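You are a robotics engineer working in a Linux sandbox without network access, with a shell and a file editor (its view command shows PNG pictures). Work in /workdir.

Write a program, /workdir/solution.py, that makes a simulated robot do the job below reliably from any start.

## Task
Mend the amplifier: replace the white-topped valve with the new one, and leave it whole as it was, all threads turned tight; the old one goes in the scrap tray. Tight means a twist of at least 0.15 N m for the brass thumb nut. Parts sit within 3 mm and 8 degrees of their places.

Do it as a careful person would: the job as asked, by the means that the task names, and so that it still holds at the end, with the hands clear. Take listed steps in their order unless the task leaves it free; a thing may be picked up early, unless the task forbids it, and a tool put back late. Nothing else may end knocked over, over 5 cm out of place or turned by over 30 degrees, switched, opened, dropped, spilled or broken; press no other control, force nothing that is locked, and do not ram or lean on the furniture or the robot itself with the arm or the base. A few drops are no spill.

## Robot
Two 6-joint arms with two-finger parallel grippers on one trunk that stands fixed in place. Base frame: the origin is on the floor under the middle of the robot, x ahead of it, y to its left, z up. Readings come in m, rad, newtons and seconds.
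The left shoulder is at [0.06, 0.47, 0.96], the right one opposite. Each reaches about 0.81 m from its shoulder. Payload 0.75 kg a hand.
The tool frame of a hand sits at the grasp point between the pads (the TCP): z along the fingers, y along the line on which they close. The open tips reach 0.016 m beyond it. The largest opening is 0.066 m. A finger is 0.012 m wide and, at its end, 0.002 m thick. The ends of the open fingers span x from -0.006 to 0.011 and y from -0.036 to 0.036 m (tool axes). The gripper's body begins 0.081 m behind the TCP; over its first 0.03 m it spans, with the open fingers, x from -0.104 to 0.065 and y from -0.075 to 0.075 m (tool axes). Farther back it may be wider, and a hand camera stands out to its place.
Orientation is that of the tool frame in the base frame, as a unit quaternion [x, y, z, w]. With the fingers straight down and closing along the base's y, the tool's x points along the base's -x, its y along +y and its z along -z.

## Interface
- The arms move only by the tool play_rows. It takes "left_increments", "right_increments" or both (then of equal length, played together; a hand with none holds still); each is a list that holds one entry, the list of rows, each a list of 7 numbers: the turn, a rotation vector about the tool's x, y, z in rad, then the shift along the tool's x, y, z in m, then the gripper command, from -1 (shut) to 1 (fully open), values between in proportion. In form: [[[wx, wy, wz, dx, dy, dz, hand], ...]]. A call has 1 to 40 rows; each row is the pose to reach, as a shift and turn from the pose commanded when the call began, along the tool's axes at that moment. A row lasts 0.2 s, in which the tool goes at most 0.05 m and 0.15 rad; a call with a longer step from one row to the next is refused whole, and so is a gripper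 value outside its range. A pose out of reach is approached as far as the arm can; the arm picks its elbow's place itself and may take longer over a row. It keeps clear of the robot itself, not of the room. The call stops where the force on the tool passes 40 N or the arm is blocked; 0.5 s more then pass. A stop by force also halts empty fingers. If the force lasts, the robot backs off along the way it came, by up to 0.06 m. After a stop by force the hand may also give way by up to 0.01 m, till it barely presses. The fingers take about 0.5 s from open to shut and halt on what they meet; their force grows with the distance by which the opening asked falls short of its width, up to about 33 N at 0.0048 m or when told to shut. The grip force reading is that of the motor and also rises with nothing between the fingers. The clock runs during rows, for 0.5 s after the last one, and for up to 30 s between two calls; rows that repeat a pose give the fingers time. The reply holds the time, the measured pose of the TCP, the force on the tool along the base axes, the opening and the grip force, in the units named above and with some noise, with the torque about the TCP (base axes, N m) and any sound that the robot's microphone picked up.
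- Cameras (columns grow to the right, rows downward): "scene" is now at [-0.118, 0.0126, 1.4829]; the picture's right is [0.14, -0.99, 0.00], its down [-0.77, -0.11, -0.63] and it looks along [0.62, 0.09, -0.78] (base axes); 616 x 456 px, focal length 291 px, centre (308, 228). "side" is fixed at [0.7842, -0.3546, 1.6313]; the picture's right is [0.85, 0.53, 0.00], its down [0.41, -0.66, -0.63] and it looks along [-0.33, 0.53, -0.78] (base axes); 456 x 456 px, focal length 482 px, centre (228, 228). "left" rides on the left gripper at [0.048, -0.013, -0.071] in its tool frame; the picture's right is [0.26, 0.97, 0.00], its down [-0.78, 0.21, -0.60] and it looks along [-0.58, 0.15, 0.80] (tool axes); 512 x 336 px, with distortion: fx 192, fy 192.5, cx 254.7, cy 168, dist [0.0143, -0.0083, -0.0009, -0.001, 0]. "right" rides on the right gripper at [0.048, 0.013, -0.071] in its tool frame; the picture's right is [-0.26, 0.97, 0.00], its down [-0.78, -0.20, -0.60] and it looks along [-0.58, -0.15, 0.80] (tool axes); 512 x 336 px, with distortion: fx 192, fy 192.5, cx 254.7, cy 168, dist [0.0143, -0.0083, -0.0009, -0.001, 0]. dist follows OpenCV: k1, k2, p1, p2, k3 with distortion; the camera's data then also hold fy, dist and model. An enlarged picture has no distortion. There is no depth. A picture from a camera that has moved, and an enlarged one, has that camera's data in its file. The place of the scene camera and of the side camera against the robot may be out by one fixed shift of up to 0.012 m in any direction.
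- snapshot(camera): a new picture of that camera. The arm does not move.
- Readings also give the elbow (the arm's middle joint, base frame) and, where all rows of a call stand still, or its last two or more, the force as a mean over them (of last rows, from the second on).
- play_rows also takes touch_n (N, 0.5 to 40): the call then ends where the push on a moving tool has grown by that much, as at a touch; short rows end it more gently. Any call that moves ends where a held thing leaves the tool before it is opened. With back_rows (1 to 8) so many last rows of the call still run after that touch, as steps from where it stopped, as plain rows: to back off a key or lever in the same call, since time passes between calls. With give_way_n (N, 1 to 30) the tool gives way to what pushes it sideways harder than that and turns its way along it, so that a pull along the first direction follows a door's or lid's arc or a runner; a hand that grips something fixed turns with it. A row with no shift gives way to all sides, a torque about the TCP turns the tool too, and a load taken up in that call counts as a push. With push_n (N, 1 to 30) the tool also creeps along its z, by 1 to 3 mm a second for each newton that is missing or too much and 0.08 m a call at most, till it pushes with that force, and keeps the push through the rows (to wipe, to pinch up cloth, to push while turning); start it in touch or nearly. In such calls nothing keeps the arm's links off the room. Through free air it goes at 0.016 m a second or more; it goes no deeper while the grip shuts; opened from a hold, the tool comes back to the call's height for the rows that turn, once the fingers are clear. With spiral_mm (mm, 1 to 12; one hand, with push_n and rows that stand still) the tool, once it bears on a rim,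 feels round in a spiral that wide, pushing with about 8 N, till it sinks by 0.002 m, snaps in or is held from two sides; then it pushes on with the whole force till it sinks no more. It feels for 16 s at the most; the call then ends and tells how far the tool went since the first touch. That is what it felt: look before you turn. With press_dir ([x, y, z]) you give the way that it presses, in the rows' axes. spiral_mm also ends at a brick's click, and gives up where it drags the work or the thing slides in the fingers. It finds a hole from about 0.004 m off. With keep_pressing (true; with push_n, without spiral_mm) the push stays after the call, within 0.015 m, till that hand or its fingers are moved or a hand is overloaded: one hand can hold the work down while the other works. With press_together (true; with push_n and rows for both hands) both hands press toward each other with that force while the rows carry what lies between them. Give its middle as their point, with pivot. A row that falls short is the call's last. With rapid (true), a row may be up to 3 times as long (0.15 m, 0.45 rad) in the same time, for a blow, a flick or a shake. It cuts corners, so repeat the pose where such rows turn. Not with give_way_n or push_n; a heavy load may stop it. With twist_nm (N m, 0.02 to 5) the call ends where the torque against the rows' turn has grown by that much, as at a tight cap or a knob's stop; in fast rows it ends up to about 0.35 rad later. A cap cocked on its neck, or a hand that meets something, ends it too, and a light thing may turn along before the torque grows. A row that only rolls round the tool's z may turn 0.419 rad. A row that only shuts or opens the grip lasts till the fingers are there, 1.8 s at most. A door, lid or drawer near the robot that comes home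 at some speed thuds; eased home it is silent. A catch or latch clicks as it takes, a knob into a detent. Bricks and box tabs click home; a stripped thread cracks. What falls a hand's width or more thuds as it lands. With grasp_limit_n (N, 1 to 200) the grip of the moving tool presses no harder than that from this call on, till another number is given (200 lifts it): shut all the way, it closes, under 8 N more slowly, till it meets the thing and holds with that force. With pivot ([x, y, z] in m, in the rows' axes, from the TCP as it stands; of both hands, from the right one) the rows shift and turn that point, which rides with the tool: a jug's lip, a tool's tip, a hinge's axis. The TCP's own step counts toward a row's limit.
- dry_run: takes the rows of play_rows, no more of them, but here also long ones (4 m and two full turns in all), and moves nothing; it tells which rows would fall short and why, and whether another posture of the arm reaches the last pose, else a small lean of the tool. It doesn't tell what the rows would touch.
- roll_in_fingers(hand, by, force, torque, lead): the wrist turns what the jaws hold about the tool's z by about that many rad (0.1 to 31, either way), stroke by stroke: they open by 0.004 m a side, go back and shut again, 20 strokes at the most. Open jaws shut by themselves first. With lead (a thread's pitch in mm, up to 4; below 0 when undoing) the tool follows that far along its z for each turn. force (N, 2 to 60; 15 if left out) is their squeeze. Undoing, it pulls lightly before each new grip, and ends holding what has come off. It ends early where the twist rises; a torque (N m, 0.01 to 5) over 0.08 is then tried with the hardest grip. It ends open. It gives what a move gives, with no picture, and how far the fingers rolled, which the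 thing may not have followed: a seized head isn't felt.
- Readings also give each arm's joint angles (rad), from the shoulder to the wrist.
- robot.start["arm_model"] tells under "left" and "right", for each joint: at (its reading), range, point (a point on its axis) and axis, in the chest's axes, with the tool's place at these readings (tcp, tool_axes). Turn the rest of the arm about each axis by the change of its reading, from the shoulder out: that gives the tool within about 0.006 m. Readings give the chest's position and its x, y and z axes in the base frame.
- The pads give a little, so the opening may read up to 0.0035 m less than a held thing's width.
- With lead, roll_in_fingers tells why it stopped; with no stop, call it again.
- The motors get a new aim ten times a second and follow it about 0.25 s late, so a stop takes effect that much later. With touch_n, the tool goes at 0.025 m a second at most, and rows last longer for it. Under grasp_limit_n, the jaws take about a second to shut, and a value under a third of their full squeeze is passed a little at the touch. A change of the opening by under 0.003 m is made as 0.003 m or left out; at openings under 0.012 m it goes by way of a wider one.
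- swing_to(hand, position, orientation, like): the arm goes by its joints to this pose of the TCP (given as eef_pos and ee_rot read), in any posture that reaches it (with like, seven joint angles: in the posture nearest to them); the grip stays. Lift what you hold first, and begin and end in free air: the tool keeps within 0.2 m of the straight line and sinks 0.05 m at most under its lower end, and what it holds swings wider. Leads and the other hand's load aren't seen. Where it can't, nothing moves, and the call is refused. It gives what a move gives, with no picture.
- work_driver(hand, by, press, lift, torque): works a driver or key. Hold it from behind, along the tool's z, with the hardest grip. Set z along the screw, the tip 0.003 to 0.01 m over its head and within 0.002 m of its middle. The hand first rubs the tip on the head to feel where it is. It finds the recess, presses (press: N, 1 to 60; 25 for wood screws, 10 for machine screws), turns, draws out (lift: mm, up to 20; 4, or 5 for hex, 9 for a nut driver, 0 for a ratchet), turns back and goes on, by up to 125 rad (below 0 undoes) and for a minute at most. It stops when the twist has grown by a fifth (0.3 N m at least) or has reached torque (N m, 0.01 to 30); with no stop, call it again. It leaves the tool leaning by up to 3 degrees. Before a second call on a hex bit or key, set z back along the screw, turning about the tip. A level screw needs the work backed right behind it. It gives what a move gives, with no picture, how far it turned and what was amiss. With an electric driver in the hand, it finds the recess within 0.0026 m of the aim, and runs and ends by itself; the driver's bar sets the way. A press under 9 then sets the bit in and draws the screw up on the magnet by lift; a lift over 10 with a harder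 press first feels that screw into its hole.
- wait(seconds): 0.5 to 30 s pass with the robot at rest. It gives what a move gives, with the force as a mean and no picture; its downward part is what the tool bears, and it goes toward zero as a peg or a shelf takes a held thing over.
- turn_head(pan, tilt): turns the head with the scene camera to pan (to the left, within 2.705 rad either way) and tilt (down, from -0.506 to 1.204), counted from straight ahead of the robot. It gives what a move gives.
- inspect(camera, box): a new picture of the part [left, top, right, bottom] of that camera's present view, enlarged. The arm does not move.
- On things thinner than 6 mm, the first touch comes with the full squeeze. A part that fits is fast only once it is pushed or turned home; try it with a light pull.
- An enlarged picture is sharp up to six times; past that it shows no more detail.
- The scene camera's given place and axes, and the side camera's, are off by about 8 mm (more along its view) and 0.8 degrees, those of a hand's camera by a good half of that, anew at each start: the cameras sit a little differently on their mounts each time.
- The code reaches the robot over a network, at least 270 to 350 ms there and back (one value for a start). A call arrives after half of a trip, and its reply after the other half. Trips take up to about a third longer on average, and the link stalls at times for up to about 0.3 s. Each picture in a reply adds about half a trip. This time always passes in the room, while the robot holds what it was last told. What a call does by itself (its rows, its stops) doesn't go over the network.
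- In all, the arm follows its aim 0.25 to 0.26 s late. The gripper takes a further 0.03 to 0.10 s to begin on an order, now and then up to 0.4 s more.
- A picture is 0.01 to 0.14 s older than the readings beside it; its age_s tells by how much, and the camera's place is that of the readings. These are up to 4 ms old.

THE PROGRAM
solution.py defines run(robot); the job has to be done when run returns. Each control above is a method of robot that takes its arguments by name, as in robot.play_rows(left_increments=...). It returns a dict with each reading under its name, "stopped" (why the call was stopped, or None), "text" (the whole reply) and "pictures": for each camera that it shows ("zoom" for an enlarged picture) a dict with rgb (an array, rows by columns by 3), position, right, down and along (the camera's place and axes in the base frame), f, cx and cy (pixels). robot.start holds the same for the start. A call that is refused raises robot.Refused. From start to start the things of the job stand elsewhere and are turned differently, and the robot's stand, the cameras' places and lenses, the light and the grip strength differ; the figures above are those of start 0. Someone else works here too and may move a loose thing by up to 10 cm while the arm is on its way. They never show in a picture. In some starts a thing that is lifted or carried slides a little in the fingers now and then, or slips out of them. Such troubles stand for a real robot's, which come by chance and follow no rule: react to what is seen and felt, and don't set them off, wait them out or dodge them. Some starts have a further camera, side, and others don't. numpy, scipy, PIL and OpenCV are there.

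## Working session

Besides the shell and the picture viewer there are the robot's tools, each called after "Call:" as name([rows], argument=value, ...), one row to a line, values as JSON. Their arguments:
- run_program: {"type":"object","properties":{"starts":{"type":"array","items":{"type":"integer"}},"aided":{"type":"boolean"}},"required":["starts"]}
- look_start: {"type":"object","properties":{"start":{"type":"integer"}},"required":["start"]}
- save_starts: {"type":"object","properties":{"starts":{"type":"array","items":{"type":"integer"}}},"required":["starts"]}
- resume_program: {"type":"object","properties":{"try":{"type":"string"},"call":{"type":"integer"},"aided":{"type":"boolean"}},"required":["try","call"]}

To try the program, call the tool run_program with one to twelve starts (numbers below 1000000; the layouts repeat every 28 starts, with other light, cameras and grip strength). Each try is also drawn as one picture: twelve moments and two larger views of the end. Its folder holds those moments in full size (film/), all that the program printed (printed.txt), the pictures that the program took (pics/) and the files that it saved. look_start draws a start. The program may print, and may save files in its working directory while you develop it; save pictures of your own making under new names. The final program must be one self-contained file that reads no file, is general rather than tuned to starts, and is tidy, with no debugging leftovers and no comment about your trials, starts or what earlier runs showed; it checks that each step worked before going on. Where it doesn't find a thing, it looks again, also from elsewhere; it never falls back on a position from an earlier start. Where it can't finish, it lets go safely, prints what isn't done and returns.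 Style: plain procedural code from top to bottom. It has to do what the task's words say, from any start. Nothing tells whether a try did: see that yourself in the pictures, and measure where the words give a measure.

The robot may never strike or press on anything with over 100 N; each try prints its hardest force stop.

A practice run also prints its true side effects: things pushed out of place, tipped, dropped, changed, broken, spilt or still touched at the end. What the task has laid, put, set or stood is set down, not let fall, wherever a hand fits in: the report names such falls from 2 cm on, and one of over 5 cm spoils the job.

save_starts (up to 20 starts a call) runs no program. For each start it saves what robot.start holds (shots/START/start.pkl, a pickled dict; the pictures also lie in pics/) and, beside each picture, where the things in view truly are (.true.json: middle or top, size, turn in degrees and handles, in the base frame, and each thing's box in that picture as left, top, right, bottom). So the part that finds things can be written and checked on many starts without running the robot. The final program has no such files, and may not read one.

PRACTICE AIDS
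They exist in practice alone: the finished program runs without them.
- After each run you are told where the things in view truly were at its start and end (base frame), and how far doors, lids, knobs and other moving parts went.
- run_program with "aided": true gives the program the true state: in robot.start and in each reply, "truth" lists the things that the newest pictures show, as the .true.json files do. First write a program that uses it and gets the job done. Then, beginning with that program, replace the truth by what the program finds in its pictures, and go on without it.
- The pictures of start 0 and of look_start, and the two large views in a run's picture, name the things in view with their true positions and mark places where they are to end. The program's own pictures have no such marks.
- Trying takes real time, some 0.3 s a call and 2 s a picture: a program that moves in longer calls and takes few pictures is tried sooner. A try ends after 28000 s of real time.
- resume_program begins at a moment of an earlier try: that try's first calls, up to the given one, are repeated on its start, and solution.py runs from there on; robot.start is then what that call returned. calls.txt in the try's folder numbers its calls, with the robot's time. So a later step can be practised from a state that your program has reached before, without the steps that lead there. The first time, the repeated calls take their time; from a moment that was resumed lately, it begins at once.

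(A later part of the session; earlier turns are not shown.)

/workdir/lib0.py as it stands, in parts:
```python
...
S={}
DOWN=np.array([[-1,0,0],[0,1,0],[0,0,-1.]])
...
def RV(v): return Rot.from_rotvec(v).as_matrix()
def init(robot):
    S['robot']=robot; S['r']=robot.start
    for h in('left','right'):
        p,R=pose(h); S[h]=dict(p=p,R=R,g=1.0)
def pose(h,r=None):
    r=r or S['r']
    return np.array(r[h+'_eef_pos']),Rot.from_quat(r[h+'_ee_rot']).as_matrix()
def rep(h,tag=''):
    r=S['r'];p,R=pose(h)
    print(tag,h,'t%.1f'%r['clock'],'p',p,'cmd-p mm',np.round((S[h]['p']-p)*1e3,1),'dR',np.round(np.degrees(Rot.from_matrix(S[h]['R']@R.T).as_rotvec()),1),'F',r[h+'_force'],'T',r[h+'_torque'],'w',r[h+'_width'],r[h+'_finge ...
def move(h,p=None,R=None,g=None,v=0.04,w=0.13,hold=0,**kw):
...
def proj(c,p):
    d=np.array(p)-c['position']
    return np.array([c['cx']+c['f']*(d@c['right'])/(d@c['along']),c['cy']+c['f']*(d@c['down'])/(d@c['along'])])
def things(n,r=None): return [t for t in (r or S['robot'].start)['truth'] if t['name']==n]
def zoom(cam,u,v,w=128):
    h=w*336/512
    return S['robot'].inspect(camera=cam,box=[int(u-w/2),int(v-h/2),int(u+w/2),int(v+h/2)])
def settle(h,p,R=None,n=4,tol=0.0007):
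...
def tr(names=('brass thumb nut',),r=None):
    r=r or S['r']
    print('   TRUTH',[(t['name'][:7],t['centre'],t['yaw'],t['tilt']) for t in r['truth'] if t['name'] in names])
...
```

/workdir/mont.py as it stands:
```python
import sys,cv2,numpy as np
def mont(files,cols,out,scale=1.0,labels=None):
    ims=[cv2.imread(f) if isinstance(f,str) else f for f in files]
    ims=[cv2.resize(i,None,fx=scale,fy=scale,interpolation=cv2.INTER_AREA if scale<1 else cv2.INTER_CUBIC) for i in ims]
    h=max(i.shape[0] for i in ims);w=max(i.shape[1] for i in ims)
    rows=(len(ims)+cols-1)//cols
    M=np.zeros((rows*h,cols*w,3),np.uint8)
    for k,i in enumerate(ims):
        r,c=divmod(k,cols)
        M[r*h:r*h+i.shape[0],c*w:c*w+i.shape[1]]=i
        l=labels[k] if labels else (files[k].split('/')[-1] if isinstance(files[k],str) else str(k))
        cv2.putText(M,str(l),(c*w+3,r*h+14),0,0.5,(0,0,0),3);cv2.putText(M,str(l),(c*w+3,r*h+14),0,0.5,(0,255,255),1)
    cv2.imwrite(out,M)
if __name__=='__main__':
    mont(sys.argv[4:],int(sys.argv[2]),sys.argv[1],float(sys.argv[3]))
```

Call:
run_program(starts=[0], aided=true)

```text
start 0: the program ran to its end; ended at 172 s after 17 calls; force stops 0; side effects: va nut0 is still touched; picture: runs/007_start0/film.png
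truly, at the start (base frame, m): retainer bar middle [0.43, 0.14, 0.928], turned -90.0 degrees; valve middle [0.43, 0.172, 0.882], turned -90.0 degrees; valve middle [0.563, -0.112, 0.806], turned -53.0 degrees; brass thumb nut middle [0.43, 0.225, 0.939], turned -90.0 degrees; brass thumb nut middle [0.43, 0.055, 0.939], turned -90.0 degrees; white-topped valve middle [0.43, 0.108, 0.882], turned -90.0 degrees; scrap top [0.4, -0.07, 0.796], turned -90.0 degrees; scrap tray middle [0.4, -0.07, 0.807], turned -90.0 degrees; amplifier chassis middle [0.464, 0.14, 0.865], turned -90.0 degrees; service work board middle [0.46, 0.13, 0.793], turned -90.0 degrees
truly, at the end (base frame, m): retainer bar middle [0.43, 0.14, 0.928], turned -90.0 degrees; valve middle [0.43, 0.172, 0.882], turned -90.0 degrees; valve middle [0.563, -0.112, 0.806], turned -53.0 degrees; brass thumb nut middle [0.43, 0.225, 0.94], turned -11.0 degrees; brass thumb nut middle [0.43, 0.055, 0.939], turned -90.0 degrees; white-topped valve middle [0.43, 0.108, 0.882], turned -90.0 degrees; scrap top [0.4, -0.07, 0.796], turned -90.0 degrees; amplifier chassis middle [0.464, 0.14, 0.865], turned -90.0 degrees; service work board middle [0.46, 0.13, 0.793], turned -90.0 degrees; cavity cover middle [0.753, 0.19, 0.932], turned -90.0 degrees; scrap tray middle [0.4, -0.07, 0.807], turned -90.0 degrees; truss rod wrench middle [0.651, 0.479, 0.8], turned -8.0 degrees; job sheet middle [0.45, -0.365, 0.781], its own corners [[0.365, -0.332, 0.78], [0.391, -0.434, 0.781], [0.534, -0.398, 0.78], [0.509, -0.296, 0.78]], 100% lying open; dusting cloth middle [0.699, 0.492, 0.842], its own corners [[0.657, 0.488, 0.81], [0.704, 0.442, 0.838], [0.76, 0.51, 0.845], [0.702, 0.472, 0.843]], 66% lying open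; polishing rag middle [0.731, 0.47, 0.843], its own corners [[0.659, 0.469, 0.843], [0.736, 0.438, 0.817], [0.791, 0.477, 0.822], [0.731, 0.475, 0.845]], 80% lying open; fret eraser box middle [0.725, 0.488, 0.817], turned -90.0 degrees
 right t2.1 p [ 0.2533 -0.2975  1.0977] cmd-p mm [-3.3 -2.5  2.3] dR [-0.2 -0.2 -0.1] F [6.2, 6.9, 4.1] T [0.05, -0.09, 0.02] w 0.066 0.0 None []
 left t4.5 p [0.4327 0.2237 1.0047] cmd-p mm [ 0.3  1.3 -5.7] dR [ 0.5  0.5 -0. ] F [4.8, -2.9, 4.6] T [0.18, 0.23, 0.06] w 0.043 0.0 None []
  settle left t5.8 p [0.4332 0.2251 0.9706] cmd-p mm [ 0.1  1.2 -7.3] dR [ 0.8  0.6 -0. ] F [1.9, -2.8, 5.8] T [0.21, 0.25, 0.02] w 0.043 0.1 None []
  settle left t7.0 p [0.4329 0.2253 0.9686] cmd-p mm [ 0.2  0.9 -6.9] dR [ 1.   0.5 -0.1] F [-2.8, 1.0, 1.5] T [-0.1, -0.1, 0.02] w 0.043 0.0 None []
  settle left t8.8 p [0.4345 0.2252 0.9535] cmd-p mm [-1.3  0.7 -6.4] dR [ 1.   0.6 -0.1] F [2.0, -3.7, 4.4] T [0.08, 0.27, 0.0] w 0.043 0.1 None []
  settle left t10.2 p [0.4337 0.2252 0.9531] cmd-p mm [-2.   0.5 -5.5] dR [ 1.   0.6 -0.2] F [2.3, -1.4, 4.5] T [-0.08, 0.08, -0.03] w 0.043 0.1 None []
 left t12.6 p [0.4335 0.2238 0.9526] cmd-p mm [-1.8  1.9 -5. ] dR [ 1.   0.7 -0.3] F [-2.5, -0.4, 1.3] T [-0.23, -0.35, 0.11] w 0.024 33.3 None []
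roll_in_fingers left t55.0 p [0.4279 0.2249 0.9546] cmd-p mm [ 3.8  0.8 -7. ] dR [  -1.7    1.3 -129.2] F [8.2, -4.1, 3.8] T [0.21, 0.26, -0.04] w 0.0226 17.8 the arm has no room for the strokes []
   TEXT: fingers rolled: -2.147 | strokes: 5 | stopped: the arm has no room for the strokes ['stopped', 'text', 'fingers rolled', 'strokes', 'truth', 'pictures']
   TRUTH [('brass t', [0.43, 0.225, 0.939], 16.0, 0), ('brass t', [0.43, 0.055, 0.939], -90.0, 0)]
roll_in_fingers left t120.0 p [0.4292 0.2236 0.9535] cmd-p mm [ 2.5  2.1 -5.9] dR [  -2.5    0.5 -142.5] F [5.3, -3.7, 2.1] T [0.22, 0.2, 0.0] w 0.0354 0.0 None []
   TEXT: fingers rolled: -4.259 | strokes: 6 ['stopped', 'text', 'fingers rolled', 'strokes', 'truth', 'pictures']
   TRUTH [('brass t', [0.43, 0.225, 0.94], -104.0, 0), ('brass t', [0.43, 0.055, 0.939], -90.0, 0)]
roll_in_fingers left t171.5 p [0.4282 0.2252 0.954 ] cmd-p mm [ 3.5  0.5 -6.4] dR [  -2.2   -0.2 -122.2] F [2.7, -1.3, 1.4] T [0.01, 0.03, -0.05] w 0.0241 18.8 the arm has no room for the strokes []
   TEXT: fingers rolled: -1.641 | strokes: 4 | stopped: the arm has no room for the strokes ['stopped', 'text', 'fingers rolled', 'strokes', 'truth', 'pictures']
   TRUTH [('brass t', [0.43, 0.225, 0.94], -11.0, 0), ('brass t', [0.43, 0.055, 0.939], -90.0, 0)]
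```

```bash
cd /workdir; d=$(ls -d runs/* | tail -1); head -n 12 $d/printed.txt | cut -c1-200;  python3 mont.py v/a.png 4 0.8 $(ls $d/pics/*.png | tail -n +5)
```

```text
 right t2.1 p [ 0.2533 -0.2975  1.0977] cmd-p mm [-3.3 -2.5  2.3] dR [-0.2 -0.2 -0.1] F [6.2, 6.9, 4.1] T [0.05, -0.09, 0.02] w 0.066 0.0 None []
 left t4.5 p [0.4327 0.2237 1.0047] cmd-p mm [ 0.3  1.3 -5.7] dR [ 0.5  0.5 -0. ] F [4.8, -2.9, 4.6] T [0.18, 0.23, 0.06] w 0.043 0.0 None []
  settle left t5.8 p [0.4332 0.2251 0.9706] cmd-p mm [ 0.1  1.2 -7.3] dR [ 0.8  0.6 -0. ] F [1.9, -2.8, 5.8] T [0.21, 0.25, 0.02] w 0.043 0.1 None []
  settle left t7.0 p [0.4329 0.2253 0.9686] cmd-p mm [ 0.2  0.9 -6.9] dR [ 1.   0.5 -0.1] F [-2.8, 1.0, 1.5] T [-0.1, -0.1, 0.02] w 0.043 0.0 None []
  settle left t8.8 p [0.4345 0.2252 0.9535] cmd-p mm [-1.3  0.7 -6.4] dR [ 1.   0.6 -0.1] F [2.0, -3.7, 4.4] T [0.08, 0.27, 0.0] w 0.043 0.1 None []
  settle left t10.2 p [0.4337 0.2252 0.9531] cmd-p mm [-2.   0.5 -5.5] dR [ 1.   0.6 -0.2] F [2.3, -1.4, 4.5] T [-0.08, 0.08, -0.03] w 0.043 0.1 None []
 left t12.6 p [0.4335 0.2238 0.9526] cmd-p mm [-1.8  1.9 -5. ] dR [ 1.   0.7 -0.3] F [-2.5, -0.4, 1.3] T [-0.23, -0.35, 0.11] w 0.024 33.3 None []
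roll_in_fingers left t55.0 p [0.4279 0.2249 0.9546] cmd-p mm [ 3.8  0.8 -7. ] dR [  -1.7    1.3 -129.2] F [8.2, -4.1, 3.8] T [0.21, 0.26, -0.04] w 0.0226 17.8 the arm has no room for the strokes []
   TEXT: fingers rolled: -2.147 | strokes: 5 | stopped: the arm has no room for the strokes ['stopped', 'text', 'fingers rolled', 'strokes', 'truth', 'pictures']
   TRUTH [('brass t', [0.43, 0.225, 0.939], 16.0, 0), ('brass t', [0.43, 0.055, 0.939], -90.0, 0)]
roll_in_fingers left t120.0 p [0.4292 0.2236 0.9535] cmd-p mm [ 2.5  2.1 -5.9] dR [  -2.5    0.5 -142.5] F [5.3, -3.7, 2.1] T [0.22, 0.2, 0.0] w 0.0354 0.0 None []
   TEXT: fingers rolled: -4.259 | strokes: 6 ['stopped', 'text', 'fingers rolled', 'strokes', 'truth', 'pictures']
```

View /workdir/v/a.png

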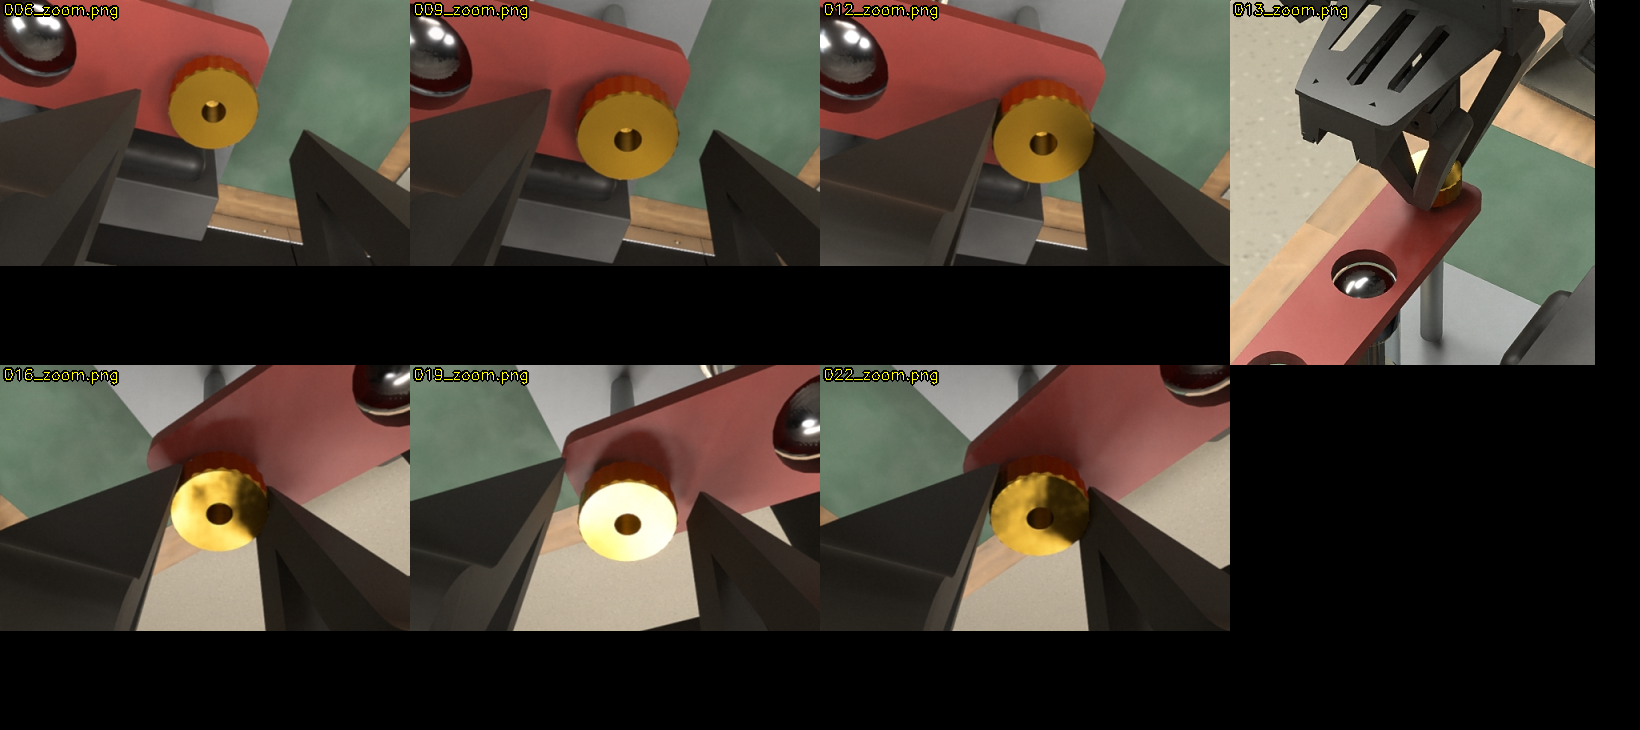

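```bash
cd /workdir; cat >> lib0.py <<'E'
JJ=[0,1,3,4,5,6]
def fk(h,q,jac=False):
    m=S['robot'].start['arm_model'][h]
    R=np.eye(3);t=np.zeros(3);ax=[];pt=[]
    for k,j in enumerate(JJ):
        a=np.array(m['axis'][j]);a/=np.linalg.norm(a);p=np.array(m['point'][j])
        ax.append(R@a);pt.append(R@p+t)
        Rj=RV(a*(q[k]-m['at'][j])); t=t+R@(p-Rj@p); R=R@Rj
    p=R@m['tcp']+t; Rt=R@Rot.from_matrix(np.array(m['tool_axes']).T).as_matrix()
    if jac: return p+[0,0,.96],Rt,np.array([[*np.cross(a,p-o),*a] for a,o in zip(ax,pt)]).T
    return p+[0,0,.96],Rt
def ik(h,p,R,q):
    q=np.array(q,float)
    for i in range(60):
        p0,R0,J=fk(h,q,True)
        e=np.r_[p-p0,Rot.from_matrix(R@R0.T).as_rotvec()]
        if np.linalg.norm(e)<1e-6: return q
        d=np.linalg.solve(J.T@J+1e-6*np.eye(6),J.T@e); q+=d*min(1,0.3/np.abs(d).max())
    return None
def qread(h): return np.array(S['r'][h+'_joint angles'])[JJ]
E
cat > exp.py <<'E'
def run(robot):
    init(robot); h='left'; rng=np.random.default_rng(0); log=[]
    t0=time.time()
    print(fk(h,qread(h)),pose(h))
    move('right',[0.25,-0.30,1.10]); rep('right')
    for P in ([0.36,0.20,1.02],[0.40,0.08,1.0]):
        move(h,P,DOWN,hold=2); q0=ik(h,S[h]['p'],S[h]['R'],qread(h))
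        for a in (0.04,0.042,0.046,0.03,0.02,0.01,0,-0.01,-0.02,-0.03,-0.04,-0.042,-0.046,-0.03,-0.02,-0.01,0,0.01,0.02,0.03,0.04,None,None):
            if a is None: S['r']=robot.wait(seconds=3)
            else:
                q=q0+a*np.array([1,-1,1,1,1,1]); move(h,*fk(h,q),v=0.01,hold=1)
            qm=ik(h,*pose(h),qread(h)); r=S['r']
            J=fk(h,qm,True)[2]; tau=J.T@np.r_[r[h+'_force'],r[h+'_torque']]
            print(a,'cmd-q',np.round((q-qm)*1e3,1),'q',np.round((qm-q0)*1e3,1),'tau',np.round(tau,2))
    print(time.time()-t0,S['r']['clock'])
E
cat lib0.py exp.py > solution.py
```

```text
(no output)
```

Call:
run_program(starts=[0,29])

```text
start 0: the program ran to its end; ended at 79 s after 49 calls; force stops 0; side effects: none; picture: runs/008_start0/film.png
truly, at the start (base frame, m): retainer bar middle [0.43, 0.14, 0.928], turned -90.0 degrees; valve middle [0.43, 0.172, 0.882], turned -90.0 degrees; valve middle [0.563, -0.112, 0.806], turned -53.0 degrees; brass thumb nut middle [0.43, 0.225, 0.939], turned -90.0 degrees; brass thumb nut middle [0.43, 0.055, 0.939], turned -90.0 degrees; white-topped valve middle [0.43, 0.108, 0.882], turned -90.0 degrees; scrap top [0.4, -0.07, 0.796], turned -90.0 degrees; scrap tray middle [0.4, -0.07, 0.807], turned -90.0 degrees; amplifier chassis middle [0.464, 0.14, 0.865], turned -90.0 degrees; service work board middle [0.46, 0.13, 0.793], turned -90.0 degrees
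truly, at the end (base frame, m): retainer bar middle [0.43, 0.14, 0.928], turned -90.0 degrees; valve middle [0.43, 0.172, 0.882], turned -90.0 degrees; valve middle [0.563, -0.112, 0.806], turned -53.0 degrees; brass thumb nut middle [0.43, 0.225, 0.939], turned -90.0 degrees; brass thumb nut middle [0.43, 0.055, 0.939], turned -90.0 degrees; white-topped valve middle [0.43, 0.108, 0.882], turned -90.0 degrees; scrap top [0.4, -0.07, 0.796], turned -90.0 degrees; amplifier chassis middle [0.464, 0.14, 0.865], turned -90.0 degrees; service work board middle [0.46, 0.13, 0.793], turned -90.0 degrees; scrap tray middle [0.4, -0.07, 0.807], turned -90.0 degrees; job sheet middle [0.45, -0.365, 0.781], its own corners [[0.365, -0.332, 0.78], [0.391, -0.434, 0.781], [0.534, -0.398, 0.78], [0.509, -0.296, 0.78]], 100% lying open; cavity cover middle [0.753, 0.19, 0.932], turned -90.0 degrees; yellow guitar plug middle [0.659, -0.125, 0.787], turned 62.0 degrees; lithium cell middle [0.65, -0.23, 0.819], turned -10.0 degrees
 33.7  28.4  36.2  32.2] tau [0.18 2.03 2.45 0.14 1.4  0.01]
0.02 cmd-q [ -1.6  -0.4 -12.   -2.8   0.3   2.4] q [ 21.6 -19.6  32.   22.8  19.7  17.6] tau [ 0.01  1.99  3.54  0.06  2.53 -0.01]
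0.01 cmd-q [ -1.1   1.2   9.2   0.1 -16.7  -4.1] q [ 11.1 -11.2   0.8   9.9  26.7  14.1] tau [0.32 2.76 6.04 0.09 4.6  0.01]
0 cmd-q [-0.7 12.5 -3.3 -5.3 -3.2 -1.2] q [  0.7 -12.5   3.3   5.3   3.2   1.2] tau [-0.08 -0.46  0.91  0.02  1.39 -0.02]
-0.01 cmd-q [ -2.9   6.3   3.1   1.7 -14.4  -1.9] q [ -7.1   3.7 -13.1 -11.7   4.4  -8.1] tau [0.8  2.3  5.84 0.47 4.67 0.02]
-0.02 cmd-q [ 0.4 11.3 -3.8 -3.3 -4.2  1.8] q [-20.4   8.7 -16.2 -16.7 -15.8 -21.8] tau [0.05 1.18 3.44 0.14 3.02 0.06]
-0.03 cmd-q [ -2.9   2.7   5.6   0.9 -12.7  -0.3] q [-27.1  27.3 -35.6 -30.9 -17.3 -29.7] tau [0.55 2.59 6.06 0.37 4.76 0.02]
-0.04 cmd-q [ -2.6  -2.1  14.9  -0.8 -21.4   2.6] q [-37.4  42.1 -54.9 -39.2 -18.6 -42.6] tau [-0.1   3.13  6.2   0.14  4.79 -0.  ]
-0.042 cmd-q [ -1.8  -2.3  15.1  -2.8 -23.3   3.5] q [-40.2  44.3 -57.1 -39.2 -18.7 -45.5] tau [0.18 3.33 6.31 0.27 4.81 0.06]
-0.046 cmd-q [-2.3  0.1 11.2 -3.7 -8.7  0.8] q [-43.7  45.9 -57.2 -42.3 -37.3 -46.8] tau [ 0.08 -0.12  0.66  0.13  0.88  0.01]
-0.03 cmd-q [  2.8 -13.1  15.1   2.3   0.9   7.1] q [-32.8  43.1 -45.1 -32.3 -30.9 -37.1] tau [-0.07 -2.05 -3.91 -0.16 -3.03  0.01]
-0.02 cmd-q [  0.5 -24.7  17.7   3.3   0.1   2.2] q [-20.5  44.7 -37.7 -23.3 -20.1 -22.2] tau [-0.38 -1.6  -4.71 -0.26 -4.12 -0.05]
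-0.01 cmd-q [  0.4 -35.   21.6   4.9 -10.2   1.6] q [-10.4  45.  -31.6 -14.9   0.2 -11.6] tau [-0.59  1.25 -0.1  -0.3  -1.01 -0.02]
0 cmd-q [  2.3 -38.   15.3   2.7  -1.6   2.5] q [ -2.3  38.  -15.3  -2.7   1.6  -2.5] tau [ 0.27 -1.15 -6.07  0.04 -5.56 -0.03]
0.01 cmd-q [  1.4 -39.2  21.6   3.   -7.3  -1.2] q [  8.6  29.2 -11.6   7.   17.3  11.2] tau [ 0.13 -1.7  -6.11 -0.02 -5.36  0.01]
0.02 cmd-q [  2.3 -36.9  14.5   3.2  -2.9  -1.1] q [17.7 16.9  5.5 16.8 22.9 21.1] tau [-0.66 -1.77 -5.76 -0.28 -4.92  0.01]
0.03 cmd-q [  1.7 -36.3  15.    4.6  -3.   -2.7] q [28.3  6.3 15.  25.4 33.  32.7] tau [-0.3  -1.17 -5.7  -0.16 -5.17 -0.04]
0.04 cmd-q [  1.4 -38.3  16.9   7.3  -3.4   2.2] q [38.6 -1.7 23.1 32.7 43.4 37.8] tau [-0.8  -1.48 -5.26 -0.32 -4.54 -0.01]
None cmd-q [  1.3 -36.4  15.5   5.7  -5.2   1.9] q [38.7 -3.6 24.5 34.3 45.2 38.1] tau [-0.01 -0.9  -4.47  0.01 -4.01  0.01]
None cmd-q [  0.5 -32.9  11.5   5.6  -4.6   1.1] q [39.5 -7.1 28.5 34.4 44.6 38.9] tau [-0.08 -0.67 -3.72 -0.05 -3.36 -0.  ]
52.23435616493225 78.5

start 29: the program ran to its end; ended at 77 s after 49 calls; force stops 0; side effects: none; picture: runs/008_start29/film.png
truly, at the start (base frame, m): retainer bar middle [0.38, 0.09, 0.928], turned -90.0 degrees; valve middle [0.38, 0.122, 0.882], turned -90.0 degrees; valve middle [0.461, -0.186, 0.806], turned 123.0 degrees; brass thumb nut middle [0.38, 0.175, 0.939], turned -90.0 degrees; brass thumb nut middle [0.38, 0.005, 0.939], turned -90.0 degrees; white-topped valve middle [0.38, 0.058, 0.882], turned -90.0 degrees; scrap top [0.362, -0.126, 0.796], turned -117.0 degrees; scrap tray middle [0.362, -0.126, 0.807], turned -117.0 degrees; amplifier chassis middle [0.414, 0.09, 0.865], turned -90.0 degrees; service work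 board middle [0.41, 0.08, 0.793], turned -90.0 degrees
truly, at the end (base frame, m): retainer bar middle [0.38, 0.09, 0.928], turned -90.0 degrees; valve middle [0.38, 0.122, 0.882], turned -90.0 degrees; valve middle [0.461, -0.186, 0.806], turned 123.0 degrees; brass thumb nut middle [0.38, 0.175, 0.939], turned -90.0 degrees; brass thumb nut middle [0.38, 0.005, 0.939], turned -90.0 degrees; white-topped valve middle [0.38, 0.058, 0.882], turned -90.0 degrees; scrap top [0.362, -0.126, 0.796], turned -117.0 degrees; amplifier chassis middle [0.414, 0.09, 0.865], turned -90.0 degrees; service work board middle [0.41, 0.08, 0.793], turned -90.0 degrees; scrap tray middle [0.362, -0.126, 0.807], turned -117.0 degrees; cavity cover middle [0.703, 0.14, 0.932], turned -90.0 degrees; job sheet middle [0.4, -0.415, 0.781], its own corners [[0.315, -0.382, 0.78], [0.341, -0.484, 0.781], [0.484, -0.448, 0.78], [0.459, -0.346, 0.78]], 100% lying open; yellow guitar plug middle [0.609, -0.175, 0.787], turned 62.0 degrees
34.6  36.8  37.1  33. ] tau [0.4  2.64 3.67 0.19 2.29 0.01]
0.02 cmd-q [ -2.5  -1.2   3.6  -4.  -10.   -3. ] q [ 22.5 -18.8  16.4  24.   30.   23. ] tau [0.37 0.87 2.03 0.24 1.7  0.02]
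0.01 cmd-q [  0.4   4.9  -0.5  -7.  -11.5   2.7] q [  9.6 -14.9  10.5  17.   21.5   7.3] tau [0.3  2.62 5.82 0.16 4.45 0.  ]
0 cmd-q [ 0.5  7.4 -5.1 -4.3 -3.4  4.1] q [-0.5 -7.4  5.1  4.3  3.4 -4.1] tau [ 0.48 -0.13  1.32  0.22  1.61 -0.03]
-0.01 cmd-q [  2.3  11.8 -11.4  -8.2  -3.4   2.4] q [-12.3  -1.8   1.4  -1.8  -6.6 -12.4] tau [ 0.45  2.07  5.31  0.3   4.36 -0.02]
-0.02 cmd-q [-0.4  7.6 -5.9 -6.5 -6.7  0.6] q [-19.6  12.4 -14.1 -13.5 -13.3 -20.6] tau [0.11 2.97 6.2  0.16 4.83 0.02]
-0.03 cmd-q [ 1.8  0.  11.  -7.6 -9.3  3.6] q [-31.8  30.  -41.  -22.4 -20.7 -33.6] tau [-0.22 -1.83 -1.89 -0.03 -0.73 -0.01]
-0.04 cmd-q [  2.    3.3   4.8 -10.7 -12.2   4.2] q [-42.   36.7 -44.8 -29.3 -27.8 -44.2] tau [0.36 2.94 6.08 0.29 4.64 0.02]
-0.042 cmd-q [  0.8   4.6   4.4  -7.  -15.1   1.5] q [-42.8  37.4 -46.4 -35.  -26.9 -43.5] tau [-0.18  2.81  5.98  0.15  4.63  0.03]
-0.046 cmd-q [-0.7  2.8  8.8 -6.6 -9.   0.2] q [-45.3  43.2 -54.8 -39.4 -37.  -46.2] tau [-0.19 -1.46 -0.83  0.02  0.17  0.03]
-0.03 cmd-q [  2.9 -13.4   9.    0.9   5.8   3. ] q [-32.9  43.4 -39.  -30.9 -35.8 -33. ] tau [-0.69 -2.34 -4.36 -0.39 -3.27 -0.03]
-0.02 cmd-q [  4.9 -25.1  17.6  -1.   -0.5   4.3] q [-24.9  45.1 -37.6 -19.  -19.5 -24.3] tau [-0.27 -2.3  -4.87 -0.24 -3.91 -0.02]
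-0.01 cmd-q [  4.2 -33.2   6.7   0.6   1.7   2.9] q [-14.2  43.2 -16.7 -10.6 -11.7 -12.9] tau [-0.48  0.69 -1.93 -0.27 -2.58 -0.04]
0 cmd-q [  4.9 -26.3  -4.3  -1.8   2.4   2.8] q [-4.9 26.3  4.3  1.8 -2.4 -2.8] tau [ 0.41  2.19  1.19  0.03 -0.24 -0.03]
0.01 cmd-q [  2.  -30.7   3.5   1.9   6.6  -0.6] q [ 8.  20.7  6.5  8.1  3.4 10.6] tau [-0.41 -0.59 -4.32 -0.24 -4.18 -0.03]
0.02 cmd-q [  3.5 -30.9   3.4   2.2   6.4   0.1] q [16.5 10.9 16.6 17.8 13.6 19.9] tau [-0.32 -1.23 -5.8  -0.16 -5.17  0.  ]
0.03 cmd-q [  4.2 -31.1   3.2   2.5   9.5  -0. ] q [25.8  1.1 26.8 27.5 20.5 30. ] tau [-0.32 -1.75 -5.99 -0.17 -5.12 -0.04]
0.04 cmd-q [  3.4 -24.5  -4.7   2.3  10.6   0.1] q [ 36.6 -15.5  44.7  37.7  29.4  39.9] tau [-0.54 -0.89 -5.09 -0.25 -4.69  0.03]
None cmd-q [  2.1 -25.4  -1.7   1.9   5.7   0.7] q [ 37.9 -14.6  41.7  38.1  34.3  39.3] tau [-0.42 -0.77 -4.07 -0.17 -3.72  0.03]
None cmd-q [  2.1 -21.7  -6.8  -0.9   7.4   0.5] q [ 37.9 -18.3  46.8  40.9  32.6  39.5] tau [-0.08 -1.16 -4.79 -0.05 -3.95  0.  ]
53.353227376937866 76.9
```

```bash
cd /workdir; head -n 27 runs/008_start0/printed.txt | tail -n 25 | cut -c1-200
```

```text
       [ 0.0085,  0.0109, -0.9999]])) (array([0.3117, 0.1695, 1.1311]), array([[-1.    ,  0.002 , -0.008 ],
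       [ 0.002 ,  0.9999,  0.01  ],
       [ 0.008 ,  0.01  , -0.9999]]))
 right t2.1 p [ 0.2528 -0.2971  1.098 ] cmd-p mm [-2.8 -2.9  2. ] dR [-0.2 -0.  -0.1] F [6.1, 7.0, 3.8] T [0.17, -0.1, 0.03] w 0.066 0.0 None []
0.04 cmd-q [  2.4 -20.3   6.6   2.4   3.8  -0.6] q [ 37.6 -19.7  33.4  37.6  36.2  40.6] tau [-0.09 -0.29 -4.41 -0.09 -3.22 -0.02]
0.042 cmd-q [  3.2 -17.3   3.2   2.8   7.5   0.4] q [ 38.8 -24.7  38.8  39.2  34.5  41.6] tau [-0.23  0.05 -3.92 -0.11 -3.09 -0.03]
0.046 cmd-q [  5.  -21.2   7.6  -0.2   3.8   4.6] q [ 41.  -24.8  38.4  46.2  42.2  41.4] tau [-0.26 -0.34 -4.45 -0.16 -3.32 -0.07]
0.03 cmd-q [ 1.5 -4.5 -4.7 -7.2 -8.3  0.4] q [ 28.5 -25.5  34.7  37.2  38.3  29.6] tau [0.65 1.38 3.4  0.39 1.9  0.05]
0.02 cmd-q [-1.8  6.1 -8.7 -3.3 -5.  -6. ] q [ 21.8 -26.1  28.7  23.3  25.   26. ] tau [-0.05  1.44  4.16  0.02  2.41  0.06]
0.01 cmd-q [-4.1 12.9 -8.7  0.4 -4.4 -7.3] q [ 14.1 -22.9  18.7   9.6  14.4  17.3] tau [0.06 0.74 4.02 0.11 2.77 0.03]
0 cmd-q [-0.8 12.9 -9.4 -2.8 -3.7 -4.5] q [  0.8 -12.9   9.4   2.8   3.7   4.5] tau [0.23 0.99 4.71 0.22 3.11 0.05]
-0.01 cmd-q [-0.8 12.1 -7.9 -6.2 -6.9  4.9] q [ -9.2  -2.1  -2.1  -3.8  -3.1 -14.9] tau [-0.17  1.28  4.81 -0.01  3.07  0.01]
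-0.02 cmd-q [  1.5  11.2  -8.5 -10.   -4.9   6.5] q [-21.5   8.8 -11.5 -10.  -15.1 -26.5] tau [0.52 1.1  4.83 0.4  3.22 0.05]
-0.03 cmd-q [-0.2 10.4 -4.2 -4.2 -2.8  1.2] q [-29.8  19.6 -25.8 -25.8 -27.2 -31.2] tau [ 0.11  0.44  2.55  0.17  1.89 -0.01]
-0.04 cmd-q [ -3.9  12.6 -10.2  -1.8  -6.3  -2. ] q [-36.1  27.4 -29.8 -38.2 -33.7 -38. ] tau [0.1  1.14 4.82 0.24 3.24 0.01]
-0.042 cmd-q [-2.7 10.2 -6.6 -4.2 -6.7 -2.8] q [-39.3  31.8 -35.4 -37.8 -35.3 -39.2] tau [0.47 1.21 4.94 0.38 3.14 0.03]
-0.046 cmd-q [ 2.1 12.6 -8.1 -7.6 -6.8  3.9] q [-48.1  33.4 -37.9 -38.4 -39.2 -49.9] tau [0.66 1.29 4.82 0.47 3.17 0.03]
-0.03 cmd-q [ 2.9 -4.3  9.1  5.4  0.9  5.2] q [-32.9  34.3 -39.1 -35.4 -30.9 -35.2] tau [ 0.13 -1.48 -3.56 -0.1  -2.11 -0.06]
-0.02 cmd-q [  4.7 -14.6   6.4  -1.2   3.8   6.7] q [-24.7  34.6 -26.4 -18.8 -23.8 -26.7] tau [-0.36 -1.18 -4.15 -0.32 -2.69 -0.04]
-0.01 cmd-q [  6.6 -21.4   3.1  -2.6   4.6   9.8] q [-16.6  31.4 -13.1  -7.4 -14.6 -19.8] tau [-0.22 -0.19 -3.87 -0.22 -3.   -0.02]
0 cmd-q [  5.5 -22.2   3.7   0.7   7.2  11.4] q [ -5.5  22.2  -3.7  -0.7  -7.2 -11.4] tau [-0.26 -0.43 -4.89 -0.22 -3.57 -0.01]
0.01 cmd-q [  4.  -19.1   1.1   0.9   9.2   0.9] q [6.  9.1 8.9 9.1 0.8 9.1] tau [-0.31 -0.13 -4.17 -0.22 -3.21 -0.04]
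0.02 cmd-q [  3.2 -21.1   5.    2.5   8.6   0.8] q [16.8  1.1 15.  17.5 11.4 19.2] tau [-0.35 -0.36 -4.83 -0.23 -3.52 -0.01]
0.03 cmd-q [  4.8 -23.1   6.2  -0.2   6.6   3.4] q [25.2 -6.9 23.8 30.2 23.4 26.6] tau [-0.34 -0.31 -4.62 -0.24 -3.42 -0.07]
0.04 cmd-q [ -0.4 -19.    3.8   2.2   2.5  -3.4] q [ 40.4 -21.   36.2  37.8  37.5  43.4] tau [-0.31  0.35 -2.98 -0.26 -2.58 -0.02]
```

```bash
cd /workdir
cat >> lib0.py <<'E'
def G(w): return float(np.clip(w/0.033-1,-1,1))
def rows_call(h,rows,**kw):
    c=S[h]; rows=[[float(x) for x in r] for r in rows]
    S['r']=r=S['robot'].play_rows(**{h+'_increments':[rows]},**kw)
    l=np.array(rows[-1]); c['p']=c['p']+c['R']@l[3:6]; c['R']=c['R']@RV(l[:3]); c['g']=l[6]
    return r
def roll(h,a,g=None,dz=0,pre=0,hold=1,step=0.4,**kw):
    g=S[h]['g'] if g is None else g
    n=int(np.ceil(abs(a)/step))
    return rows_call(h,[[0,0,0,0,0,0,g]]*pre+[[0,0,a*k/n,0,0,dz*k/n,g] for k in list(range(1,n+1))+[n]*hold],**kw)
def side(p,w=38,cam='side'):
    c=S['robot'].start['pictures'][cam];u,v=proj(c,p)
    return S['robot'].inspect(camera=cam,box=[int(u-w),int(v-w),int(u+w),int(v+w)])
E
cat > exp.py <<'E'
def run(robot):
    init(robot); h='left'
    nuts=sorted((t['centre'] for t in things('brass thumb nut')),key=lambda c:c[1]); nut=np.array(nuts[1])
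    move('right',[0.25,-0.30,1.10]); rep('right')
    off=np.array([-0.001,0,0.0])
    move('left',nut+off+[0,0,0.06],DOWN,g=0.3,hold=2); rep('left')
    settle('left',nut+off+[0,0,0.03],DOWN,n=2)
    settle('left',nut+off+[0,0,0.013],DOWN,n=2)
    hi,lo=S['r']["left joints allow a turn about the tool's z of"]
    roll(h,hi-0.1); rep(h)
    for k in range(10):
        roll(h,-5.6,g=-1,pre=2,grasp_limit_n=25); rep(h,'turned'); tr()
        z0=pose(h)[0][2]; p0=S[h]['p'].copy()
        move(h,p0+[0,0,0.02],v=0.005,hold=1); rep(h,'pull')
        if pose(h)[0][2]-z0>0.006: print('off'); break
        move(h,p0+[0,0,0.001],v=0.01,hold=1)
        roll(h,5.6,g=G(0.038),pre=2); rep(h,'back'); tr()
    zoom('left',255,150,200); side(nut)
    move(h,S[h]['p']+[0,0,0.03]);  zoom('left',255,150,200);tr(r=side(nut))
E
cat lib0.py exp.py > solution.py
```

```text
(no output)
```

Call:
run_program(starts=[0], aided=true)

```text
start 0: the program ran to its end; ended at 105 s after 38 calls; force stops 0; side effects: va nut0 is still touched; picture: runs/009_start0/film.png
truly, at the start (base frame, m): retainer bar middle [0.43, 0.14, 0.928], turned -90.0 degrees; valve middle [0.43, 0.172, 0.882], turned -90.0 degrees; valve middle [0.563, -0.112, 0.806], turned -53.0 degrees; brass thumb nut middle [0.43, 0.225, 0.939], turned -90.0 degrees; brass thumb nut middle [0.43, 0.055, 0.939], turned -90.0 degrees; white-topped valve middle [0.43, 0.108, 0.882], turned -90.0 degrees; scrap top [0.4, -0.07, 0.796], turned -90.0 degrees; scrap tray middle [0.4, -0.07, 0.807], turned -90.0 degrees; amplifier chassis middle [0.464, 0.14, 0.865], turned -90.0 degrees; service work board middle [0.46, 0.13, 0.793], turned -90.0 degrees
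truly, at the end (base frame, m): retainer bar middle [0.43, 0.14, 0.928], turned -90.0 degrees; valve middle [0.43, 0.172, 0.882], turned -90.0 degrees; valve middle [0.562, -0.111, 0.806], turned -53.0 degrees; brass thumb nut middle [0.429, 0.227, 0.981], turned -30.0 degrees; brass thumb nut middle [0.43, 0.055, 0.939], turned -90.0 degrees; white-topped valve middle [0.43, 0.108, 0.882], turned -90.0 degrees; scrap top [0.4, -0.07, 0.796], turned -90.0 degrees; amplifier chassis middle [0.464, 0.14, 0.865], turned -90.0 degrees; service work board middle [0.46, 0.13, 0.793], turned -90.0 degrees; cavity cover middle [0.753, 0.19, 0.932], turned -90.0 degrees; scrap tray middle [0.4, -0.07, 0.807], turned -90.0 degrees; truss rod wrench middle [0.651, 0.479, 0.8], turned -8.0 degrees; job sheet middle [0.45, -0.365, 0.781], its own corners [[0.365, -0.332, 0.78], [0.391, -0.434, 0.781], [0.534, -0.398, 0.78], [0.509, -0.296, 0.78]], 100% lying open; dusting cloth middle [0.699, 0.492, 0.842], its own corners [[0.657, 0.488, 0.81], [0.704, 0.442, 0.838], [0.76, 0.51, 0.845], [0.702, 0.472, 0.843]], 66% lying open; polishing rag middle [0.731, 0.47, 0.843], its own corners [[0.659, 0.469, 0.843], [0.736, 0.438, 0.817], [0.791, 0.477, 0.822], [0.731, 0.475, 0.845]], 80% lying open; fret eraser box middle [0.725, 0.488, 0.817], turned -90.0 degrees
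brass t', [0.43, 0.055, 0.939], -90.0, 0)]
turned left t58.7 p [0.4281 0.2245 0.9496] cmd-p mm [ 0.3  1.9 -2.5] dR [0.7 0.  0.7] F [1.5, -2.1, 4.4] T [0.21, 0.26, -0.07] w 0.0223 22.8 None []
   TRUTH [('brass t', [0.43, 0.225, 0.942], 104.0, 0), ('brass t', [0.43, 0.055, 0.939], -90.0, 0)]
pull left t60.8 p [0.4273 0.2253 0.9536] cmd-p mm [ 1.1  1.1 13.5] dR [ 0.  -1.1  0.3] F [-8.5, 4.9, -21.9] T [-0.37, -0.37, -0.01] w 0.0223 22.5 None []
back left t67.6 p [0.429  0.226  0.9508] cmd-p mm [-0.6  0.4 -2.7] dR [ 0.6  0.4 -0.2] F [5.3, -3.3, 4.3] T [0.17, 0.24, 0.01] w 0.0382 0.0 None []
   TRUTH [('brass t', [0.43, 0.225, 0.942], 105.0, 0), ('brass t', [0.43, 0.055, 0.939], -90.0, 0)]
turned left t72.4 p [0.4284 0.2245 0.951 ] cmd-p mm [-0.   1.9 -2.9] dR [0.7 0.2 0.7] F [1.1, -0.8, 3.7] T [-0.04, -0.03, -0.11] w 0.0223 22.2 None []
   TRUTH [('brass t', [0.43, 0.225, 0.943], 59.0, 0), ('brass t', [0.43, 0.055, 0.939], -90.0, 0)]
pull left t74.5 p [0.4272 0.2253 0.9542] cmd-p mm [ 1.2  1.1 13.9] dR [-0.3 -1.2  0.3] F [-10.3, 6.3, -21.7] T [-0.4, -0.3, -0.01] w 0.0224 22.6 None []
back left t81.4 p [0.4287 0.2255 0.9514] cmd-p mm [-0.3  0.9 -2.3] dR [ 0.5  0.2 -0.2] F [1.0, -1.2, 2.4] T [0.09, 0.11, 0.06] w 0.0382 0.1 None []
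   TRUTH [('brass t', [0.43, 0.225, 0.943], 60.0, 0), ('brass t', [0.43, 0.055, 0.939], -90.0, 0)]
turned left t86.3 p [0.4281 0.2247 0.9517] cmd-p mm [ 0.3  1.7 -2.6] dR [0.6 0.2 0.8] F [2.2, -3.0, 4.4] T [-0.02, -0.04, -0.1] w 0.0223 21.8 None []
   TRUTH [('brass t', [0.43, 0.225, 0.944], 14.0, 0), ('brass t', [0.43, 0.055, 0.939], -90.0, 0)]
pull left t88.4 p [0.4271 0.2253 0.9555] cmd-p mm [ 1.3  1.1 13.6] dR [-0.2 -1.   0.3] F [-9.6, 4.8, -22.5] T [-0.38, -0.31, 0.0] w 0.0224 23.0 None []
back left t94.9 p [0.4288 0.2256 0.9525] cmd-p mm [-0.4  0.8 -2.4] dR [ 0.4  0.2 -0.2] F [0.3, 0.2, 1.8] T [-0.06, -0.03, 0.04] w 0.0382 0.0 None []
   TRUTH [('brass t', [0.43, 0.225, 0.944], 15.0, 0), ('brass t', [0.43, 0.055, 0.939], -90.0, 0)]
turned left t99.7 p [0.4283 0.225  0.9529] cmd-p mm [ 0.1  1.4 -2.8] dR [ 0.6 -0.   0.3] F [-3.5, 0.9, 1.5] T [-0.15, -0.23, -0.04] w 0.0223 22.2 None []
   TRUTH [('brass t', [0.43, 0.226, 0.945], -30.0, 1), ('brass t', [0.43, 0.055, 0.939], -90.0, 0)]
pull left t101.9 p [0.4267 0.2262 0.9643] cmd-p mm [1.7 0.2 5.8] dR [-0.3 -0.9  0.2] F [-9.5, 5.0, -6.0] T [-0.23, -0.18, 0.0] w 0.0223 22.0 None []
off
   TRUTH [('brass t', [0.429, 0.227, 0.98], -30.0, 2), ('brass t', [0.43, 0.055, 0.939], -90.0, 0)]
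```

```bash
cd /workdir; d=$(ls -d runs/* | tail -1); head -n 24 $d/printed.txt | cut -c1-170;  python3 mont.py v/a.png 4 0.8 $(ls $d/pics/*.png | tail -n +5)
```

```text
 right t2.1 p [ 0.2533 -0.2975  1.0977] cmd-p mm [-3.3 -2.5  2.3] dR [-0.2 -0.2 -0.1] F [6.2, 6.9, 4.1] T [0.05, -0.09, 0.02] w 0.066 0.0 None []
 left t4.5 p [0.4283 0.2236 1.0067] cmd-p mm [ 0.7  1.4 -7.7] dR [ 0.7  0.8 -0.2] F [2.8, -2.0, 4.8] T [0.19, 0.23, 0.07] w 0.043 0.0 None []
  settle left t5.8 p [0.4295 0.2243 0.9682] cmd-p mm [ 0.2  2.1 -6.9] dR [0.9 0.7 0.1] F [1.9, -2.7, 5.8] T [0.15, 0.29, 0.04] w 0.043 0.1 None []
  settle left t7.0 p [0.4292 0.2254 0.9672] cmd-p mm [-0.   1.7 -5.1] dR [0.8 0.6 0.1] F [2.9, -2.6, 3.7] T [0.0, 0.19, -0.01] w 0.043 0.0 None []
  settle left t8.3 p [0.4296 0.2253 0.9548] cmd-p mm [-0.6  1.4 -7.9] dR [0.9 0.7 0. ] F [3.1, -1.9, 6.5] T [0.11, 0.25, -0.03] w 0.043 0.0 None []
  settle left t9.6 p [0.4294 0.2254 0.9513] cmd-p mm [-1.   1.  -7.2] dR [ 0.8  0.5 -0.1] F [3.3, -2.1, 5.7] T [0.17, 0.24, -0.02] w 0.043 0.2 None []
 left t12.6 p [0.4317 0.2268 0.949 ] cmd-p mm [-3.3 -0.4 -4.9] dR [ 0.5  0.9 -0.7] F [1.4, 0.4, 4.4] T [-0.06, -0.12, 0.06] w 0.043 0.1 None []
turned left t17.7 p [0.4294 0.2233 0.9487] cmd-p mm [-1.   3.1 -4.6] dR [0.9 0.6 0.2] F [5.3, -4.0, 7.5] T [0.01, 0.39, -0.05] w 0.0224 19.9 None []
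   TRUTH [('brass t', [0.43, 0.225, 0.94], -122.0, 0), ('brass t', [0.43, 0.055, 0.939], -90.0, 0)]
pull left t19.8 p [0.4274 0.225  0.9523] cmd-p mm [ 1.   1.4 11.8] dR [ 0.1 -0.4  0.2] F [-6.9, 2.6, -20.6] T [-0.32, -0.42, -0.05] w 0.0224 20.3 None []
back left t26.6 p [0.4293 0.225  0.9491] cmd-p mm [-0.9  1.4 -4. ] dR [ 0.7  0.5 -0. ] F [3.9, -3.1, 5.0] T [0.15, 0.24, 0.03] w 0.0384 0.1 None []
   TRUTH [('brass t', [0.43, 0.225, 0.94], -120.0, 0), ('brass t', [0.43, 0.055, 0.939], -90.0, 0)]
turned left t31.3 p [0.4289 0.2239 0.9489] cmd-p mm [-0.5  2.5 -3.8] dR [0.6 0.5 0.6] F [6.0, -4.6, 6.8] T [0.18, 0.34, -0.07] w 0.0223 21.5 None []
   TRUTH [('brass t', [0.43, 0.225, 0.941], -166.0, 0), ('brass t', [0.43, 0.055, 0.939], -90.0, 0)]
pull left t33.4 p [0.4275 0.225  0.9518] cmd-p mm [ 0.9  1.4 13.3] dR [-0.3 -1.   0.3] F [-10.0, 5.2, -23.1] T [-0.21, -0.39, -0.06] w 0.0224 22.0 None []
back left t40.2 p [0.4296 0.2265 0.9489] cmd-p mm [-1.2 -0.1 -2.8] dR [ 0.4  0.3 -0.5] F [0.3, 0.7, 2.4] T [0.01, -0.02, 0.02] w 0.0382 0.1 None []
   TRUTH [('brass t', [0.43, 0.225, 0.941], -165.0, 0), ('brass t', [0.43, 0.055, 0.939], -90.0, 0)]
turned left t45.0 p [0.4285 0.2243 0.9489] cmd-p mm [-0.1  2.1 -2.8] dR [0.7 0.2 0.7] F [-4.6, 0.5, 1.7] T [-0.11, -0.18, -0.07] w 0.0223 22.5 None []
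   TRUTH [('brass t', [0.43, 0.225, 0.942], 149.0, 0), ('brass t', [0.43, 0.055, 0.939], -90.0, 0)]
pull left t47.1 p [0.4274 0.2252 0.9528] cmd-p mm [ 1.   1.2 13.3] dR [-0.1 -1.1  0.5] F [-9.4, 5.5, -21.1] T [-0.35, -0.31, -0.03] w 0.0224 22.7 None []
back left t53.7 p [0.429  0.2259 0.9497] cmd-p mm [-0.6  0.5 -2.6] dR [ 0.4  0.2 -0.4] F [-3.8, 2.5, -0.1] T [-0.16, -0.2, 0.01] w 0.0382 0.0 None []
   TRUTH [('brass t', [0.43, 0.225, 0.942], 149.0, 0), ('brass t', [0.43, 0.055, 0.939], -90.0, 0)]
turned left t58.7 p [0.4281 0.2245 0.9496] cmd-p mm [ 0.3  1.9 -2.5] dR [0.7 0.  0.7] F [1.5, -2.1, 4.4] T [0.21, 0.26, -0.07] w 0.0223 22.8 None []
   TRUTH [('brass t', [0.43, 0.225, 0.942], 104.0, 0), ('brass t', [0.43, 0.055, 0.939], -90.0, 0)]
```

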